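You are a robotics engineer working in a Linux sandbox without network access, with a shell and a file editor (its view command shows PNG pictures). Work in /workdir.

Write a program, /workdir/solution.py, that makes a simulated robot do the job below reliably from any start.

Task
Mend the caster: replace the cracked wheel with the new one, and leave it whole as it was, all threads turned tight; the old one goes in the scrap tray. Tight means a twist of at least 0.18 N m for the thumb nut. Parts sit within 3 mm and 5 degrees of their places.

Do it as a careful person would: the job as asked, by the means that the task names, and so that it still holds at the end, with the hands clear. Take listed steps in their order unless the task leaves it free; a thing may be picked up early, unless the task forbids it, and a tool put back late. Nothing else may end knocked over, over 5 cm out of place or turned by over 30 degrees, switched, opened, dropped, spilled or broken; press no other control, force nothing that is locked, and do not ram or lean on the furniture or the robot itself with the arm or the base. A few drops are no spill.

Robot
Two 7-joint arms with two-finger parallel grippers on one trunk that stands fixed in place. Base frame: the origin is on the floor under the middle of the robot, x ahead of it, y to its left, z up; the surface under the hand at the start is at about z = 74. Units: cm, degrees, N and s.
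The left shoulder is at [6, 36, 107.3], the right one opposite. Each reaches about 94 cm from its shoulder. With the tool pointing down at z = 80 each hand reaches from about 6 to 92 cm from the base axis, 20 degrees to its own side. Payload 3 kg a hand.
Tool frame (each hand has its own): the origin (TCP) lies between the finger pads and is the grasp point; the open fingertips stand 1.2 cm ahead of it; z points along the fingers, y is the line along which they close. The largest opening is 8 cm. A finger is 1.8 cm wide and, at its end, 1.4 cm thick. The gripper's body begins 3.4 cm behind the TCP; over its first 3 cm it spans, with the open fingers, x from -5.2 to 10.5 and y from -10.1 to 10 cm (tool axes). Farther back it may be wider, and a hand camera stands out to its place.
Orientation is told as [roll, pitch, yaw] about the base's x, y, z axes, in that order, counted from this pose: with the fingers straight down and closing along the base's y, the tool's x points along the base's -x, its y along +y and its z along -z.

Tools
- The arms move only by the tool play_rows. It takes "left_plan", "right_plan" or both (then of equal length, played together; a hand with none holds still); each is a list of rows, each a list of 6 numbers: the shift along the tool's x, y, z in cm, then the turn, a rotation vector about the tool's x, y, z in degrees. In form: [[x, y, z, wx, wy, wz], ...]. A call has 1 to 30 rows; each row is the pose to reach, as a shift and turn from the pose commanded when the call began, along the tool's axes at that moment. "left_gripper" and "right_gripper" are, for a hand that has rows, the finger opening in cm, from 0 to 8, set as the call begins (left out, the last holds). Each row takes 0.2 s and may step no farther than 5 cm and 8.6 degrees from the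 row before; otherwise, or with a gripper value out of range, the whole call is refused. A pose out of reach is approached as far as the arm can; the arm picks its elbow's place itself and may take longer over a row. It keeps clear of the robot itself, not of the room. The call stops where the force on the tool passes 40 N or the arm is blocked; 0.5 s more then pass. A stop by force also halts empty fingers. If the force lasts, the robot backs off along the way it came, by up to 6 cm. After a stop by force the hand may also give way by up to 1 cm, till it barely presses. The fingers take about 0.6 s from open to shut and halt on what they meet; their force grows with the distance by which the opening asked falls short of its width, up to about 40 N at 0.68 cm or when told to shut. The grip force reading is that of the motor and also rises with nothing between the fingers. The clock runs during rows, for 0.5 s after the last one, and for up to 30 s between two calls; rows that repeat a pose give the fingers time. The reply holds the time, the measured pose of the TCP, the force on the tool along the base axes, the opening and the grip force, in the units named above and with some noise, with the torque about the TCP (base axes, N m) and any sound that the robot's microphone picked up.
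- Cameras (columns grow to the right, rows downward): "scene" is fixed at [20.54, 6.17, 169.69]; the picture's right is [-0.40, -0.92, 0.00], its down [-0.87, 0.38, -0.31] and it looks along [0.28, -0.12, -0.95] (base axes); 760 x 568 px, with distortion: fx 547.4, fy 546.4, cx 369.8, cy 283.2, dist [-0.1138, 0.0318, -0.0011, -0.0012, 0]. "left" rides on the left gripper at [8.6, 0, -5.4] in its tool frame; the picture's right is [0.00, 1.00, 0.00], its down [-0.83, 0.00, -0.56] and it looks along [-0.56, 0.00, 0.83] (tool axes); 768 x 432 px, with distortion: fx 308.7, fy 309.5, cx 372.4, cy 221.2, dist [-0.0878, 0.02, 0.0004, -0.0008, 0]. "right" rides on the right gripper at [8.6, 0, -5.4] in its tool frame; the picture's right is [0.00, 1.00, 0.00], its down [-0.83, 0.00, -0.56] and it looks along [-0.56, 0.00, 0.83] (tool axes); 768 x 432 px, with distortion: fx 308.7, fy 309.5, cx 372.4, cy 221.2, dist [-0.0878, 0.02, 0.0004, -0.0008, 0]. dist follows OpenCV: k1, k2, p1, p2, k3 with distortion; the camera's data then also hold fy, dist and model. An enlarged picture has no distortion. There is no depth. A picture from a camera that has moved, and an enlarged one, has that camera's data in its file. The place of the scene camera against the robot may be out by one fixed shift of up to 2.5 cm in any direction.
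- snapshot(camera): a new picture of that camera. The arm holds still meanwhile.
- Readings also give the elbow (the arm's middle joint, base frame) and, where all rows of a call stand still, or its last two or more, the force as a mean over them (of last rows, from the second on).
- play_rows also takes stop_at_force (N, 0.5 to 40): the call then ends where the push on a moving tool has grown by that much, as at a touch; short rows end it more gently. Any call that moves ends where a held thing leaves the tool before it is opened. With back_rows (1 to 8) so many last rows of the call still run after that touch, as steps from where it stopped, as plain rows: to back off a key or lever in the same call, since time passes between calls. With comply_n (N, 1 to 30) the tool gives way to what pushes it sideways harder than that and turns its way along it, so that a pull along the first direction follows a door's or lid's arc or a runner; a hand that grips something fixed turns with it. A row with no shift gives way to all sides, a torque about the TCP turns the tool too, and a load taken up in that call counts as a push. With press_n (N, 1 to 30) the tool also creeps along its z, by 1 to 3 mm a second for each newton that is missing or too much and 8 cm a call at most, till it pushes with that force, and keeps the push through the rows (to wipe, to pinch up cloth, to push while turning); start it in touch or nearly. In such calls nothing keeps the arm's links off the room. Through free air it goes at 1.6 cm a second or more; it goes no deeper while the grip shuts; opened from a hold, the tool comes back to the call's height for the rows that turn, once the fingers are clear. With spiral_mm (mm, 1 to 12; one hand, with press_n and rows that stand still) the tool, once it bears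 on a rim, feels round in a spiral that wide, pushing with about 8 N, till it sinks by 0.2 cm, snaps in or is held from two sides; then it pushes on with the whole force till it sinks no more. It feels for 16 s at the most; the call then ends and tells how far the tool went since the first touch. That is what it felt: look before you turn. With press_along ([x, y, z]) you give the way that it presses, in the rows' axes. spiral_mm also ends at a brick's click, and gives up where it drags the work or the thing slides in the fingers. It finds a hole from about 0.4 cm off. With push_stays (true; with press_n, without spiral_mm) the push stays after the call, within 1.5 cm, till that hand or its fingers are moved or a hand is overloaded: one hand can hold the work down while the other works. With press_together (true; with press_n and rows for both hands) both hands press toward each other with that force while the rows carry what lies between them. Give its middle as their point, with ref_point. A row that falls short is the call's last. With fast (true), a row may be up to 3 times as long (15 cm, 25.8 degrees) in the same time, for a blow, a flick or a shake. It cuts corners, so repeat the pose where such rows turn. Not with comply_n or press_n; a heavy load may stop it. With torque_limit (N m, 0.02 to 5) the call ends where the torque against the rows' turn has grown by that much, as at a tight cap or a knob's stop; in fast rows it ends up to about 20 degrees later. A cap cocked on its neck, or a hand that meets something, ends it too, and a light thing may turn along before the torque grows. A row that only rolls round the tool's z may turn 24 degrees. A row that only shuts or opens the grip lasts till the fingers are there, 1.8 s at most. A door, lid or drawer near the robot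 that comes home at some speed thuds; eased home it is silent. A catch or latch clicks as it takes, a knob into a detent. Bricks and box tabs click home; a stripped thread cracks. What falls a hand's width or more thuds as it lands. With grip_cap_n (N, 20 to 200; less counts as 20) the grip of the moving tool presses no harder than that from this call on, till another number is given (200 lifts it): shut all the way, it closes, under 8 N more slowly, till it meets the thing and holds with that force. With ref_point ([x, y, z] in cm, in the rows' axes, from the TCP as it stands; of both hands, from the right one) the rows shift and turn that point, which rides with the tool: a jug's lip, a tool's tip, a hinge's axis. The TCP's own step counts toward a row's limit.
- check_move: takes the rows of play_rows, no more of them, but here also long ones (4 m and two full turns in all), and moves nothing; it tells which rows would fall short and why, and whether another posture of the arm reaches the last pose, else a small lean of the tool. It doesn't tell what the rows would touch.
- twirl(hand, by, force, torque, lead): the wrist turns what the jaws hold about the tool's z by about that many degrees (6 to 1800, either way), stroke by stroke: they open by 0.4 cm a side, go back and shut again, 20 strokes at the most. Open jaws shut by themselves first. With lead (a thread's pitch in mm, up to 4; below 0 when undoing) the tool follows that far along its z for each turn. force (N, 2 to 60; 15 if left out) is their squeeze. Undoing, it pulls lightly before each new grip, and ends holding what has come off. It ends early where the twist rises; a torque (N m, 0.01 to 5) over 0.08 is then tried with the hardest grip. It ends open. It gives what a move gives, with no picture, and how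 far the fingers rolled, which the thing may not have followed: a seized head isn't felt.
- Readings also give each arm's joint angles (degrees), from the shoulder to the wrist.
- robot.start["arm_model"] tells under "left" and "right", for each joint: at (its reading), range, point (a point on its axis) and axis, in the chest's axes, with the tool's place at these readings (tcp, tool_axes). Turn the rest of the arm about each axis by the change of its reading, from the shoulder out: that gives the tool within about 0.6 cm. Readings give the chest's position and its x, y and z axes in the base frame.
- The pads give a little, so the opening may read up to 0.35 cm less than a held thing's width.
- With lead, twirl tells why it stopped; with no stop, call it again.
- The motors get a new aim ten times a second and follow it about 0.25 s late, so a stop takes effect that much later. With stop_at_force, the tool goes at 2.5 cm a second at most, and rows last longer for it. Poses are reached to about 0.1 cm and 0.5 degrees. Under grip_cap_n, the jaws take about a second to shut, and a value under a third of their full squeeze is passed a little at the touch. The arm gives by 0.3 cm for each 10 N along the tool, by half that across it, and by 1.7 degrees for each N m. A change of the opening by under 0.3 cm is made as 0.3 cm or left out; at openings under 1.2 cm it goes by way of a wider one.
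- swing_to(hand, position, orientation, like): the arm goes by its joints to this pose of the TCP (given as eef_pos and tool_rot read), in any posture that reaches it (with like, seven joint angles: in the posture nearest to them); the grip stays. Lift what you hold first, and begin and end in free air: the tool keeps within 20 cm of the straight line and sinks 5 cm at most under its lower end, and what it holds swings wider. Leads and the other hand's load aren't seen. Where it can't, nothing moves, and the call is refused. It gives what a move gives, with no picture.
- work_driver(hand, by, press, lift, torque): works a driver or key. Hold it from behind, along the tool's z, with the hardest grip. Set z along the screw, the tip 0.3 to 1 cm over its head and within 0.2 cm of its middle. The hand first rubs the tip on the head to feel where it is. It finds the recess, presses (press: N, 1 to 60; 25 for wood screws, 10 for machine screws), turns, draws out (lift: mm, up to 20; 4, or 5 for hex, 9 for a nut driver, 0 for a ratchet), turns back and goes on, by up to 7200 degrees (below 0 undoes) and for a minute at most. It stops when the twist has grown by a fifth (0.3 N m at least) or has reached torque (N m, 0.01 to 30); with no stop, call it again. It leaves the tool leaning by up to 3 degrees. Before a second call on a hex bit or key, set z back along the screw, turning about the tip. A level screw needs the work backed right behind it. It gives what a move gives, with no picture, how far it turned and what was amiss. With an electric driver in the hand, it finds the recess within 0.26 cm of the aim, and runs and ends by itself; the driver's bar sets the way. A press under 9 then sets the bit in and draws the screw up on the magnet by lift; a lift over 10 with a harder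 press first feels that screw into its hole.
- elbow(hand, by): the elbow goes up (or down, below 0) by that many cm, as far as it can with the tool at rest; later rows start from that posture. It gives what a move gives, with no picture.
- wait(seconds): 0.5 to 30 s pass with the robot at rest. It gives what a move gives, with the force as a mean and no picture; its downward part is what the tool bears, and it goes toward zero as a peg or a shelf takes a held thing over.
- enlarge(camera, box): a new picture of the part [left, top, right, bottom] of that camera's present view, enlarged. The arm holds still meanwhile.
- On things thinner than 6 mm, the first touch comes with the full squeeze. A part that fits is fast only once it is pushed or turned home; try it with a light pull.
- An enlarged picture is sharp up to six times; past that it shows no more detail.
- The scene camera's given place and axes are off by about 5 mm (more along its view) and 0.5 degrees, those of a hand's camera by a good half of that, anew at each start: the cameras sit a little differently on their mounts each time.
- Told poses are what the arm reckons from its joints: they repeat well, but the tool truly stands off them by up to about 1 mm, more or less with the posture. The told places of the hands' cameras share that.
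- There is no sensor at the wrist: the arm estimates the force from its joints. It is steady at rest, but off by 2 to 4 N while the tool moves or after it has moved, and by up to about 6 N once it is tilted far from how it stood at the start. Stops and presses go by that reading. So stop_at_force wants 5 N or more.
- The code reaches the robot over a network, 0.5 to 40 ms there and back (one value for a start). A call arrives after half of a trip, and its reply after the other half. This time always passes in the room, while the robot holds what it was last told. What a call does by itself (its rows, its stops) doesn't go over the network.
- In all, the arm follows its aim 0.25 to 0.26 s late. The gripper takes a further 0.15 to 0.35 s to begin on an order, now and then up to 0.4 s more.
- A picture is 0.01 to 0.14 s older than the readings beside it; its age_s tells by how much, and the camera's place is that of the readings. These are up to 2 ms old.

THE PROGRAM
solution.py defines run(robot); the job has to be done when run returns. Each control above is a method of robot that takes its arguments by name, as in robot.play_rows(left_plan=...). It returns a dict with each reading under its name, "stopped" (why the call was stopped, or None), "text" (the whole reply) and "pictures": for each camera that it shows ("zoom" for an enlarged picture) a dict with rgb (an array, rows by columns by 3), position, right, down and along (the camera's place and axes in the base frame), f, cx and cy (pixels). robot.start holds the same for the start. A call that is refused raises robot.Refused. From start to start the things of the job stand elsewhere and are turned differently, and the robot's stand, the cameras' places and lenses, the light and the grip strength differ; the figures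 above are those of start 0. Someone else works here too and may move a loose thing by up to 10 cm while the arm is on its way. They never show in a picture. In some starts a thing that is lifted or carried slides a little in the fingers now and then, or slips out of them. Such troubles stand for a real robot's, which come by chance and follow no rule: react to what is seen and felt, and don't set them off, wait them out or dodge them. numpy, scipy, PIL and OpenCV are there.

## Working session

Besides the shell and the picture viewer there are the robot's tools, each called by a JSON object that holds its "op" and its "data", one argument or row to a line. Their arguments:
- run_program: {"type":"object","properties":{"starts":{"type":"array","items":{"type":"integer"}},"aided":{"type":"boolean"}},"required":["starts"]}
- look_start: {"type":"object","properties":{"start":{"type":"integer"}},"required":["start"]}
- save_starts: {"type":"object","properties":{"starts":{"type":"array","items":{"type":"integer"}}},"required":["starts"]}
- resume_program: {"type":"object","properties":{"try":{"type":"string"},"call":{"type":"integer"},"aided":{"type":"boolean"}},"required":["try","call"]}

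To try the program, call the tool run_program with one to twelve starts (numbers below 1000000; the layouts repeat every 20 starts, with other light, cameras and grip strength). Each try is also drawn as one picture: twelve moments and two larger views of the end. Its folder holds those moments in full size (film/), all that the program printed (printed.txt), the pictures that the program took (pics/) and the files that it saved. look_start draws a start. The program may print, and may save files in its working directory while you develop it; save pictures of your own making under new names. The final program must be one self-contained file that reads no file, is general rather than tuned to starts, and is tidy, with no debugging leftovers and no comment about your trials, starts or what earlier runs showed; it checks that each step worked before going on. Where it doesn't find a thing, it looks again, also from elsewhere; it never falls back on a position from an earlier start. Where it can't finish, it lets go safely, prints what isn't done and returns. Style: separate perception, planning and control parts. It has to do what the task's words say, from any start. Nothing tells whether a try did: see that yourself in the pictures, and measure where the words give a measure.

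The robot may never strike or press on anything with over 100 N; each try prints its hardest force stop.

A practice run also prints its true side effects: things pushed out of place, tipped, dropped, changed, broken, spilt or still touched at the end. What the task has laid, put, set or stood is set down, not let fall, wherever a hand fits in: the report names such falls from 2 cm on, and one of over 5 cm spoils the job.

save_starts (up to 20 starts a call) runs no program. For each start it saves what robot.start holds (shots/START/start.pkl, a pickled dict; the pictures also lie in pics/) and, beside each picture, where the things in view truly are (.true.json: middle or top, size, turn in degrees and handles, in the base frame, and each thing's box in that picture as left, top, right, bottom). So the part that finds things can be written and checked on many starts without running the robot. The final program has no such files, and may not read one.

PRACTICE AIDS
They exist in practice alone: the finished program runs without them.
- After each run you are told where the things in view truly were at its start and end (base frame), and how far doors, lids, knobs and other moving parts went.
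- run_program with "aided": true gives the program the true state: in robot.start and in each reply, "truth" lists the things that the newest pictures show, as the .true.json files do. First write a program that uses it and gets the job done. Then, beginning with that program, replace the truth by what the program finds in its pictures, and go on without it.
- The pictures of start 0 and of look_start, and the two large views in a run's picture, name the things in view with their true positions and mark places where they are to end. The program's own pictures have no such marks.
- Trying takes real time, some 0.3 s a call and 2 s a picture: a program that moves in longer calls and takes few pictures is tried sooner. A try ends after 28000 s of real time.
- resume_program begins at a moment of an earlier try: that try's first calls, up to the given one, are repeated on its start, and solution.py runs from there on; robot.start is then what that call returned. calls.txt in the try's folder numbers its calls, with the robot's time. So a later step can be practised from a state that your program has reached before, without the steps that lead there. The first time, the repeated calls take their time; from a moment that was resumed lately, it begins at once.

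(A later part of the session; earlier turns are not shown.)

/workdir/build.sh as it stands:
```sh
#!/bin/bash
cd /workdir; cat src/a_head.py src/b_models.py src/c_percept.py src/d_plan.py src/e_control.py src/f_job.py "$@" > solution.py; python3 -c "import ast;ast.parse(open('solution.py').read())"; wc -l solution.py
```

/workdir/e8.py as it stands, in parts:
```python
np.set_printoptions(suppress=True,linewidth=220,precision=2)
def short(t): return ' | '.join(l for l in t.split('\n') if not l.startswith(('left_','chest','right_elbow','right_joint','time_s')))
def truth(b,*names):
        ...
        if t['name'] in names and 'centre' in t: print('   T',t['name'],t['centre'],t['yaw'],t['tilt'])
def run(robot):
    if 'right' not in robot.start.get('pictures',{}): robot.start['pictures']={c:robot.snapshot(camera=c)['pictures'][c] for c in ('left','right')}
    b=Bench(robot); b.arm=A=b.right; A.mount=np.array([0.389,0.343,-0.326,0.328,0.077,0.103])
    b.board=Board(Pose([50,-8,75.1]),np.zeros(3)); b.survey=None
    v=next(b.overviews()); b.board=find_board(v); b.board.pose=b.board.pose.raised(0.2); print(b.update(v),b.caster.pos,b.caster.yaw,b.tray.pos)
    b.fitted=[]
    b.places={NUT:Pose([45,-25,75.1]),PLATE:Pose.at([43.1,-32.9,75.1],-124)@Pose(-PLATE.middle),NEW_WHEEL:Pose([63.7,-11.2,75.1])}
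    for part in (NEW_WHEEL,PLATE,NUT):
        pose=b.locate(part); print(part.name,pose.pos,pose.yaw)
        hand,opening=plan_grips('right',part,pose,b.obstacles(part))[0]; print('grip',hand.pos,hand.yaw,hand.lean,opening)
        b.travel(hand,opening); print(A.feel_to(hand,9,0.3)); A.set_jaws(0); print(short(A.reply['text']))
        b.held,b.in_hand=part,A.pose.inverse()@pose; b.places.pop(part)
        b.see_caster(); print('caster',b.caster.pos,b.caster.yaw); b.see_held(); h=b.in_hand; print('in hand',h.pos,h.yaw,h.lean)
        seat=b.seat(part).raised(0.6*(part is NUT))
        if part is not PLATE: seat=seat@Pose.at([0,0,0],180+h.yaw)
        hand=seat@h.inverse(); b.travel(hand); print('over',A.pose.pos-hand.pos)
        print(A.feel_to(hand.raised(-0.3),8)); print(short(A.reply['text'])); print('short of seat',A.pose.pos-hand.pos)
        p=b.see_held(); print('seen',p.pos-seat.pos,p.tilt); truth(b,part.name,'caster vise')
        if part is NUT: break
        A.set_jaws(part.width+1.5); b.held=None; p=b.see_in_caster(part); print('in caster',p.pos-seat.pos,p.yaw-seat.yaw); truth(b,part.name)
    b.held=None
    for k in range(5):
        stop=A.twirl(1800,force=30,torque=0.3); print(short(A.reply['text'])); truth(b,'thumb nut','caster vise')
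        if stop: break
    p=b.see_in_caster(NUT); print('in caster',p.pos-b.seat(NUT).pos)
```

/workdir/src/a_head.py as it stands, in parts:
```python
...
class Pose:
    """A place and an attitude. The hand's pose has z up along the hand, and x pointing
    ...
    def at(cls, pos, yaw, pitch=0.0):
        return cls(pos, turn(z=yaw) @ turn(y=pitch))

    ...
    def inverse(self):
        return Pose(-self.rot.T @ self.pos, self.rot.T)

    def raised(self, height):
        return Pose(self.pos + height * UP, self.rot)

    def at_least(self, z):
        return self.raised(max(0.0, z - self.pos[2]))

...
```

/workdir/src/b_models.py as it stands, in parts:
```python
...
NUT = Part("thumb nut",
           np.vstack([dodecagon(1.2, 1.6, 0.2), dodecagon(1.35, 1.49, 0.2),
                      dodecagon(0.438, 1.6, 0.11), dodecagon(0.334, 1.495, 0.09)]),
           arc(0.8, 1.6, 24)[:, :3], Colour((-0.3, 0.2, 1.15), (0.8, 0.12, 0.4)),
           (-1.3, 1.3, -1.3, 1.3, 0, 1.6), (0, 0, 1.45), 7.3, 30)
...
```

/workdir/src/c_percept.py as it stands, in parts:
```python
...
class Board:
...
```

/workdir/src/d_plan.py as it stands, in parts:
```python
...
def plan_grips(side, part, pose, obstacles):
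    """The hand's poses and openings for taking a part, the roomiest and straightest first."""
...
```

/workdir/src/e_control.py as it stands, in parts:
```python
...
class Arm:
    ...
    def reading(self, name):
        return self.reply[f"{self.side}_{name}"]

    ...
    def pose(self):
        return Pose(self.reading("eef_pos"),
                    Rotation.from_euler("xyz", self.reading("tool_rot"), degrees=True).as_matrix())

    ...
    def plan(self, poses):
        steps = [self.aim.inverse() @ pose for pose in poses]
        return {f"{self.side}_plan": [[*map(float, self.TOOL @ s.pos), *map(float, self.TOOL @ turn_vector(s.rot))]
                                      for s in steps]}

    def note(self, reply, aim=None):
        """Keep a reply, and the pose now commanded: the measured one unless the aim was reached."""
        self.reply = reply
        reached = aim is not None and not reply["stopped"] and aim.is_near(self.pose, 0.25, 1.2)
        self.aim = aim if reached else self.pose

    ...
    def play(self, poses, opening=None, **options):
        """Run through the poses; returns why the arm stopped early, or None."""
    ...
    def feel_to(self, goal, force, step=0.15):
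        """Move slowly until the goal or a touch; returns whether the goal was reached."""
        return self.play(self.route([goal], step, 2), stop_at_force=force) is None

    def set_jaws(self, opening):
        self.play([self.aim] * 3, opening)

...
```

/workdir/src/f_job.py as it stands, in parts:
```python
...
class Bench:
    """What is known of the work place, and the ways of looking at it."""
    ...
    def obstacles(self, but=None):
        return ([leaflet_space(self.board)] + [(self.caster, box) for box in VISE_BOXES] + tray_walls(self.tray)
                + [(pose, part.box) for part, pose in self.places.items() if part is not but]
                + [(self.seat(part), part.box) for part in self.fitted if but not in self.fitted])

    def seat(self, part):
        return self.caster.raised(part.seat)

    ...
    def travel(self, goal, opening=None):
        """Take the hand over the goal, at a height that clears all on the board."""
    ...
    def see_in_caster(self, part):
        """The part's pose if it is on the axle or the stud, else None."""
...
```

{"op": "resume_program", "data": {
  "try": "006_start1",
  "call": 141,
  "aided": true
}}

```text
start 1: the program crashed; ended at 372 s after 26 calls; force stops 0; side effects: none; picture: runs/012_start1/film.png
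truly, at the start (base frame, cm): caster vise middle [50.4, -1.6, 79.0], turned -123.0 degrees; new wheel middle [63.2, -21.0, 75.8], turned 139.0 degrees; side plate middle [46.3, -4.3, 81.8], turned -123.0 degrees; thumb nut middle [45.5, -5.6, 83.0], turned -123.0 degrees; cracked wheel middle [45.5, -5.6, 80.2], turned -123.0 degrees; scrap tray top [40.4, 16.3, 75.3], turned -89.0 degrees; caster work board middle [50.0, -8.5, 74.4], turned -89.0 degrees; scrap tray middle [40.4, 16.3, 76.0], turned -89.0 degrees; caster leaflet middle [83.6, 3.6, 87.3], turned -95.0 degrees
truly, at the end (base frame, cm): caster vise middle [50.3, -1.6, 79.0], turned -124.0 degrees; new wheel middle [45.3, -5.6, 80.2], turned -158.0 degrees; side plate middle [43.1, -32.9, 75.3], turned -123.0 degrees; thumb nut middle [45.0, -25.0, 75.7], turned 57.0 degrees; cracked wheel middle [40.2, 16.4, 76.2], turned -90.0 degrees; scrap tray top [40.4, 16.3, 75.3], turned -89.0 degrees; caster work board middle [50.0, -8.5, 74.4], turned -89.0 degrees; scrap tray middle [40.4, 16.3, 76.0], turned -89.0 degrees; caster leaflet middle [83.6, 3.6, 87.3], turned -95.0 degrees
True [45.28 -5.54 75.1 ] -123.84507414194215 [40.37 16.12 75.1 ]
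new wheel [ 63.66 -11.19  75.17] 0.0
grip [ 63.66 -11.19  76.57] -5.000000000000008 [0. 0.] 6.5
True
right_eef_pos: [63.74, -11.27, 76.57] | right_tool_rot: [-0.1, -0.1, -5.0] | right_force: [-0.5, 1.1, 2.6] | right_mean force: [-0.44, 1.21, 2.7] | right_torque: [-0.02, -0.11, -0.16] | right_gripper_width: 4.44 | right_grip_force: 29.7 | right joints allow a turn about the tool's z of: [130.0, -220.0]
caster [45.41 -5.59 75.1 ] -123.71788912268461
in hand [-0.09 -0.01 -1.38] 5.00073757733129 [-0.09  0.22]
over [ 0.04 -0.1   4.75]
False
right_eef_pos: [45.51, -5.55, 82.85] | right_tool_rot: [0.1, -0.3, 56.3] | right_force: [-2.6, -0.5, 2.1] | right_torque: [0.15, -0.49, -0.06] | right_gripper_width: 4.4 | right_grip_force: 29.6 | right joints allow a turn about the tool's z of: [180.0, -180.0] | stopped in row 3 (right hand): the force on the tool changed by as much as was asked; the commanded pose now lies on the row's line, as far along as the tool got
short of seat [ 0.05 -0.03  1.97]
seen [ 0.06 -0.03  1.99] 0.07144815702841452
   T caster vise [50.3, -1.6, 79.0] -124.0 0
   T new wheel [45.4, -5.6, 82.2] -158.0 0
Traceback (most recent call last):
  File "solution.py", line 994, in run
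    A.set_jaws(part.width+1.5); b.held=None; p=b.see_in_caster(part); print('in caster',p.pos-seat.pos,p.yaw-seat.yaw); truth(b,part.name)
                                               ~~~~~~~~~~~~~~~^^^^^^
  File "solution.py", line 915, in see_in_caster
    self.fitted = [other for other in self.fitted if other is not part] + [part] * there
                                                                          ~~~~~~~^~~~~~~
TypeError: can't multiply sequence by non-int of type 'numpy.bool'
```

```bash
cd /workdir && python3 - <<'EOF'
s=open('src/f_job.py').read()
s=s.replace("[part] * there","([part] if there else [])")
open('src/f_job.py','w').write(s)
s=open('src/e_control.py').read()
s=s.replace('''    def set_jaws(self''','''    def sink_to(self, goal, force):
        """Feel straight down to the goal, making up on the way for the arm's sideways lag."""
        above = goal.at_least(self.aim.pos[2] - 0.6)
        if not self.feel_to(above, force):
            return False
        lag = (above.pos - self.pose.pos) * (1, 1, 0)
        return self.feel_to(Pose(goal.pos + lag, goal.rot), force)

    def feel_round(self, force):
        """Press down lightly and search in a small spiral for the hole."""
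        self.note(self.robot.play_rows(**self.plan([self.aim] * 5), press_n=force, spiral_mm=3))

    def set_jaws(self''')
open('src/e_control.py','w').write(s)
s=open('e8.py').read()
s=s.replace("hand=seat@h.inverse(); b.travel(hand);","hand=seat@h.inverse(); hand.pos[:2]+=OFF; b.travel(hand);")
s=s.replace("print(A.feel_to(hand.raised(-0.3),8)); print(short(A.reply['text'])); print('short of seat',A.pose.pos-hand.pos)","""print(A.sink_to(hand.raised(-0.3),8)); print(short(A.reply['text'])); print('short of seat',A.pose.pos-hand.pos)
        if A.pose.pos[2]-hand.pos[2]>0.2:
            A.feel_round(8); print('SPIRAL',short(A.reply['text'])); print('short of seat',A.pose.pos-hand.pos)""")
s=s.replace("def run(robot):","OFF=np.array([0,0])\ndef run(robot):")
s=s.replace("'right_elbow',","'right_elbow','right joints','right_grip_f',")
open('e8.py','w').write(s)
EOF
./build.sh e8.py
```

```text
1014 solution.py
```

{"op": "resume_program", "data": {
  "try": "006_start1",
  "call": 141,
  "aided": true
}}

```text
start 1: the program ran to its end; ended at 612 s after 74 calls; force stops 0; side effects: none; picture: runs/013_start1/film.png
truly, at the start (base frame, cm): caster vise middle [50.4, -1.6, 79.0], turned -123.0 degrees; new wheel middle [63.2, -21.0, 75.8], turned 139.0 degrees; side plate middle [46.3, -4.3, 81.8], turned -123.0 degrees; thumb nut middle [45.5, -5.6, 83.0], turned -123.0 degrees; cracked wheel middle [45.5, -5.6, 80.2], turned -123.0 degrees; scrap tray top [40.4, 16.3, 75.3], turned -89.0 degrees; caster work board middle [50.0, -8.5, 74.4], turned -89.0 degrees; scrap tray middle [40.4, 16.3, 76.0], turned -89.0 degrees; caster leaflet middle [83.6, 3.6, 87.3], turned -95.0 degrees
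truly, at the end (base frame, cm): caster vise middle [50.2, -1.7, 79.0], turned -124.0 degrees; new wheel middle [45.2, -5.6, 80.2], turned -159.0 degrees; side plate middle [46.0, -4.4, 81.8], turned -124.0 degrees; thumb nut middle [45.2, -5.6, 83.0], turned 10.0 degrees; cracked wheel middle [40.2, 16.4, 76.2], turned -90.0 degrees; scrap tray top [40.4, 16.3, 75.3], turned -89.0 degrees; caster work board middle [50.0, -8.5, 74.4], turned -89.0 degrees; scrap tray middle [40.4, 16.3, 76.0], turned -89.0 degrees; caster leaflet middle [83.6, 3.6, 87.3], turned -95.0 degrees
_width: 2.74 | stopped in row 18 (right hand): the force on the tool changed by as much as was asked; the commanded pose now lies on the row's line, as far along as the tool got
short of seat [ 0.02 -0.   -0.01]
seen [ 0.03 -0.02 -0.02] 0.5053779171510665
   T caster vise [50.3, -1.6, 79.0] -124.0 0
   T side plate [46.2, -4.4, 81.8] -124.0 0
in caster [-0.04 -0.07  0.13] -0.02335491653020938
   T side plate [46.2, -4.4, 81.8] -124.0 0
thumb nut [ 44.99 -24.95  75.09] -3.4757723589025367
grip [ 44.99 -24.95  76.54] 71.52422764109747 [0. 0.] 4.6
True
right_eef_pos: [45.05, -24.91, 76.53] | right_tool_rot: [-0.2, 0.0, 71.7] | right_force: [1.2, 1.3, 2.9] | right_mean force: [0.96, 1.05, 3.47] | right_torque: [-0.12, 0.06, -0.16] | right_gripper_width: 2.63
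caster [45.4 -5.6 75.1] -123.98920541684414
in hand [-0.1  -0.03 -1.34] -75.00223999200286 [-0.24  0.04]
over [-0.06  0.04  1.3 ]
False
right_eef_pos: [45.38, -5.54, 84.43] | right_tool_rot: [-0.2, -0.3, 56.2] | right_force: [-0.5, -0.3, 2.5] | right_torque: [-0.28, -0.23, -0.16] | right_gripper_width: 2.63 | stopped in row 7 (right hand): the force on the tool changed by as much as was asked; the commanded pose now lies on the row's line, as far along as the tool got
short of seat [-0.05 -0.04  0.08]
seen [-0.03 -0.04  0.08] 0.15677055853268299
   T caster vise [50.3, -1.6, 79.0] -124.0 0
   T thumb nut [45.3, -5.6, 83.6] 42.0 0
right_eef_pos: [45.31, -5.54, 84.22] | right_tool_rot: [0.4, -0.5, -104.3] | right_force: [-0.6, -0.3, 1.1] | right_mean force: [-0.55, -0.38, 1.11] | right_torque: [0.03, -0.2, 0.07] | right_gripper_width: 4.11 | fingers rolled: 1060.0 | strokes: 7
   T caster vise [50.3, -1.6, 79.0] -124.0 0
   T thumb nut [45.3, -5.6, 83.3] 62.0 0
right_eef_pos: [45.28, -5.61, 84.08] | right_tool_rot: [-0.6, -0.8, -104.9] | right_force: [-0.2, -0.3, 0.6] | right_mean force: [-0.19, -0.49, 0.55] | right_torque: [0.09, -0.12, 0.04] | right_gripper_width: 4.11 | fingers rolled: 900.0 | strokes: 6
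   T caster vise [50.2, -1.6, 79.0] -124.0 0
   T thumb nut [45.3, -5.6, 83.1] -115.0 0
right_eef_pos: [45.23, -5.58, 84.05] | right_tool_rot: [0.3, 1.1, 45.0] | right_force: [0.3, -1.5, 0.7] | right_mean force: [0.4, -1.5, 0.63] | right_torque: [-0.08, 0.1, -0.04] | right_gripper_width: 4.03 | fingers rolled: 314.0 | strokes: 6 | stopped: the twist at the wrist rose to the torque asked for
   T caster vise [50.2, -1.7, 79.0] -124.0 0
   T thumb nut [45.2, -5.6, 83.0] 10.0 0
in caster [-0.19  0.01  0.06]
```

```bash
cd /workdir && head -22 runs/013_start1/printed.txt | cut -c1-330; ls runs/013_start1; tail -12 runs/013_start1/calls.txt
```

```text
True [45.28 -5.54 75.1 ] -123.84722110788162 [40.37 16.12 75.1 ]
new wheel [ 63.67 -11.18  75.17] 0.0
grip [ 63.67 -11.18  76.57] -5.000000000000008 [0. 0.] 6.5
True
right_eef_pos: [63.78, -11.27, 76.6] | right_tool_rot: [0.0, -0.1, -4.9] | right_force: [-0.6, 1.2, 1.6] | right_mean force: [-0.68, 1.29, 2.06] | right_torque: [-0.06, -0.13, -0.03] | right_gripper_width: 4.44
caster [45.43 -5.56 75.1 ] -123.75132480606179
in hand [-0.11 -0.02 -1.41] 4.899623948975916 [0.18 0.24]
over [-0.   -0.12  4.78]
False
right_eef_pos: [45.52, -5.53, 82.93] | right_tool_rot: [-0.5, -0.3, 56.2] | right_force: [-0.7, -0.9, 3.9] | right_torque: [0.24, -0.29, -0.06] | right_gripper_width: 4.44 | stopped in row 17 (right hand): the force on the tool changed by as much as was asked; the commanded pose now lies on the row's line, as far along as the to
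short of seat [ 0.05 -0.07  2.02]
SPIRAL right_eef_pos: [45.47, -5.54, 80.98] | right_tool_rot: [-0.1, 0.0, 56.2] | right_force: [-0.7, 1.0, 3.0] | right_mean force: [-1.33, -0.02, 6.07] | right_torque: [-0.03, -0.22, -0.08] | right_gripper_width: 4.44 | the right tool went since the first touch: [-0.02, -0.03, -1.87] | stopped in row 5 (right hand): it sank and
short of seat [-0.   -0.08  0.07]
seen [-0.   -0.1   0.07] 0.2638525408621301
   T caster vise [50.3, -1.6, 79.0] -124.0 0
   T new wheel [45.4, -5.6, 80.3] -158.0 0
in caster [-0.02 -0.08  0.06] -184.89962394897591
   T new wheel [45.4, -5.6, 80.2] -158.0 0
side plate [ 42.29 -34.08  75.13] -123.48256572331691
grip [ 43.11 -32.83  76.53] 56.51743427668309 [0. 0.] 4.779999999999999
True
right_eef_pos: [43.1, -32.83, 76.54] | right_tool_rot: [-0.1, 0.0, 56.6] | right_force: [1.1, 0.2, 2.7] | right_mean force: [0.84, 0.16, 2.69] | right_torque: [-0.02, 0.05, -0.14] | right_gripper_width: 2.74
calls.txt
film
film.png
pics
printed.txt
solution.py
204 438.4 s play_rows
205 438.4 s enlarge
206 438.6 s snapshot
207 501.7 s twirl
208 501.8 s snapshot
209 562.6 s twirl
210 562.6 s snapshot
211 609.2 s twirl
212 609.2 s snapshot
213 610.3 s play_rows
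214 612.5 s play_rows
215 612.5 s enlarge
```

View /workdir/runs/013_start1/film.png

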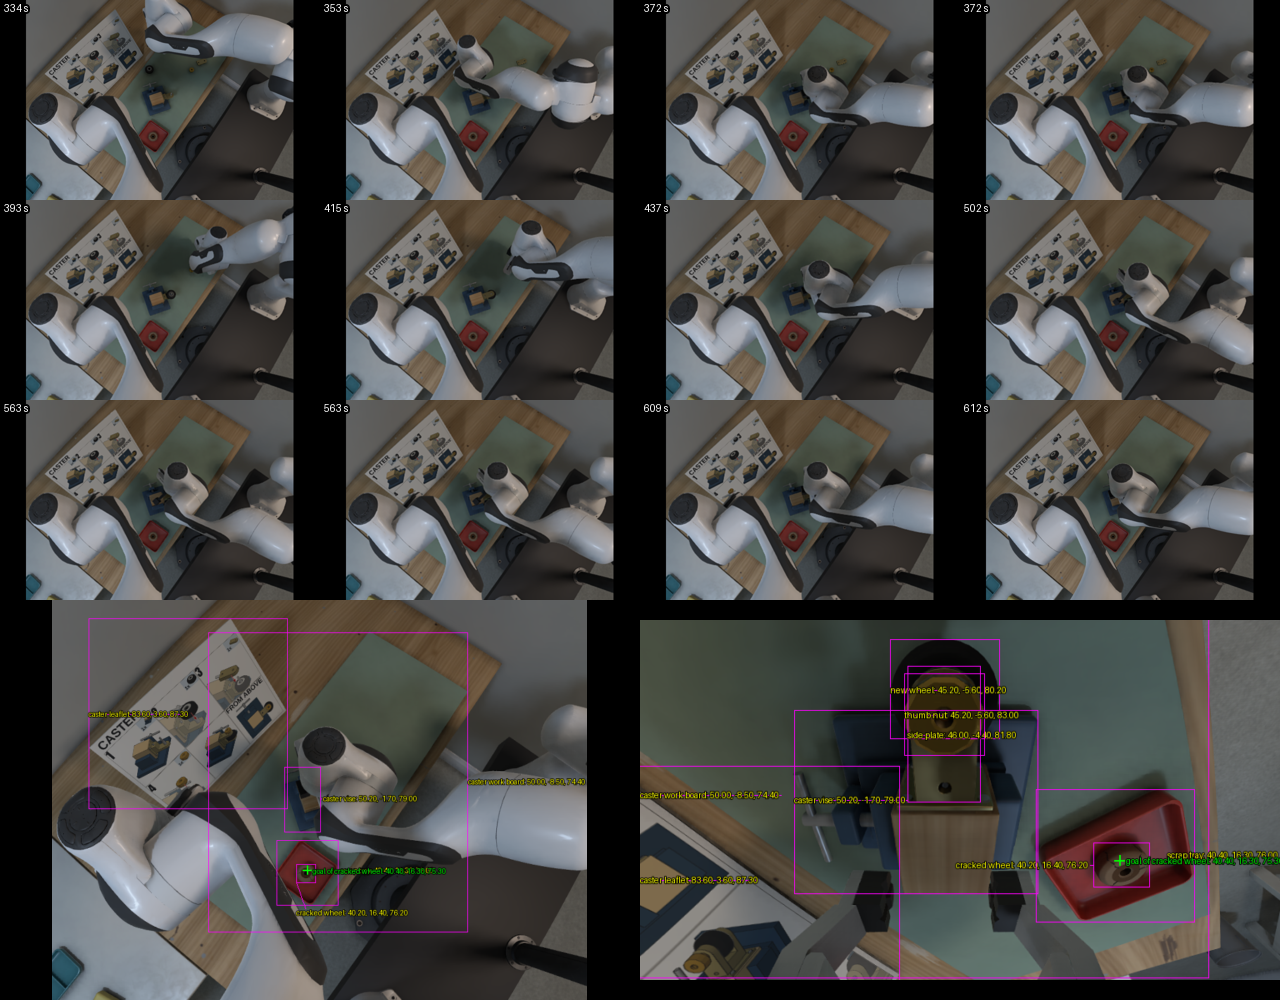

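```bash
cd /workdir && cat > devlib.py <<'EOF'
np.set_printoptions(suppress=True,linewidth=220,precision=2)
def short(t): return ' | '.join(l for l in t.split('\n') if not l.startswith(('left_','chest','right_elbow','right joints','right_joint','time_s')))
def truth(b,*names):
    r=b.arm.robot.snapshot(camera='right')
    return [(t['name'],t['centre'],t['yaw'],t['tilt']) for n in names for t in r['truth'] if t['name']==n and 'centre' in t]
def resumed(robot):
    if 'right' not in robot.start.get('pictures',{}): robot.start['pictures']={c:robot.snapshot(camera=c)['pictures'][c] for c in ('left','right')}
EOF
cat > e9.py <<'EOF'
def run(robot):
    resumed(robot)
    b=Bench(robot); b.arm=A=b.right; A.mount=np.array([0.389,0.343,-0.326,0.328,0.077,0.103])
    b.board=Board(Pose([50,-8,75.1]),np.array([4.45,.13,-.07])); b.caster=Pose.at([45.2,-5.6,75.1],-124); b.tray=Pose([40,16,75.1])
    p=b.see_in_caster(NUT); hand,o=plan_grips('right',NUT,p,b.obstacles(NUT))[0]
    b.travel(hand,o); A.feel_to(hand,9); 
    A.play([A.aim]*4); print('open',A.reading('torque'))
    A.set_jaws(0); A.play([A.aim]*4); print('shut',A.reading('torque'),A.pose.yaw)
    for k in range(26):
        g=A.aim@Pose.at([0,0,0],-(1 if k<8 else 2)); A.play([g]*4)
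        print(k,round(g.yaw,1),round(A.pose.yaw,1),A.reading('torque')[2],A.opening,[t[2] for t in truth(b,'thumb nut','caster vise')] if k%2 else '', A.reply['stopped'], 'heard' in A.reply['text'])
EOF
./build.sh devlib.py e9.py
```

```text
998 solution.py
```

{"op": "resume_program", "data": {
  "try": "013_start1",
  "call": 215,
  "aided": true
}}

```text
start 1: the program ran to its end; ended at 649 s after 48 calls; force stops 0; side effects: caster nut is still touched; picture: runs/014_start1/film.png
truly, at the start (base frame, cm): caster vise middle [50.4, -1.6, 79.0], turned -123.0 degrees; new wheel middle [63.2, -21.0, 75.8], turned 139.0 degrees; side plate middle [46.3, -4.3, 81.8], turned -123.0 degrees; thumb nut middle [45.5, -5.6, 83.0], turned -123.0 degrees; cracked wheel middle [45.5, -5.6, 80.2], turned -123.0 degrees; scrap tray top [40.4, 16.3, 75.3], turned -89.0 degrees; caster work board middle [50.0, -8.5, 74.4], turned -89.0 degrees; scrap tray middle [40.4, 16.3, 76.0], turned -89.0 degrees; caster leaflet middle [83.6, 3.6, 87.3], turned -95.0 degrees
truly, at the end (base frame, cm): caster vise middle [50.2, -1.7, 79.0], turned -125.0 degrees; new wheel middle [45.2, -5.6, 80.2], turned -159.0 degrees; side plate middle [46.0, -4.3, 81.8], turned -124.0 degrees; thumb nut middle [45.2, -5.6, 83.0], turned 7.0 degrees; cracked wheel middle [40.2, 16.4, 76.2], turned -90.0 degrees; scrap tray top [40.4, 16.3, 75.3], turned -89.0 degrees; caster work board middle [50.0, -8.5, 74.4], turned -89.0 degrees; scrap tray middle [40.4, 16.3, 76.0], turned -89.0 degrees; caster leaflet middle [83.6, 3.6, 87.3], turned -95.0 degrees
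open [-0.14, -0.33, -0.01]
shut [-0.13, -0.23, -0.01] 55.5999127334931
0 54.4 54.7 0.08 2.59  None False
1 53.4 53.6 0.07 2.59 [10.0, -124.0] None False
2 52.4 52.6 0.04 2.55  None False
3 51.4 51.6 -0.04 2.55 [10.0, -124.0] None False
4 50.4 50.3 -0.04 2.55  None False
5 49.4 49.7 -0.11 2.55 [10.0, -124.0] None False
6 48.4 48.6 0.02 2.52  None False
7 47.4 47.8 0.14 2.52 [10.0, -124.0] None False
8 45.4 46.0 0.32 2.52  None False
9 43.4 44.1 0.55 2.52 [10.0, -124.0] None False
10 41.4 42.3 0.4 2.52  None False
11 39.4 40.2 0.41 2.55 [9.0, -124.0] None False
12 37.4 38.2 0.39 2.55  None False
13 35.4 35.9 0.38 2.59 [8.0, -125.0] None False
14 33.4 34.3 0.45 2.59  None False
15 31.4 32.0 0.46 2.63 [7.0, -125.0] None False
16 29.4 30.1 0.44 2.63  None False
17 27.4 28.1 0.37 2.63 [7.0, -125.0] None False
18 25.4 26.2 0.4 2.63  None False
19 23.4 24.2 0.33 2.63 [7.0, -125.0] None False
20 21.4 21.9 0.19 2.63  None False
21 19.4 20.1 0.11 2.63 [7.0, -125.0] None False
22 17.4 17.8 0.15 2.63  None False
23 15.4 15.9 0.2 2.59 [7.0, -125.0] None False
24 13.4 14.0 0.18 2.59  None False
25 11.4 11.9 0.09 2.55 [7.0, -125.0] None False
```

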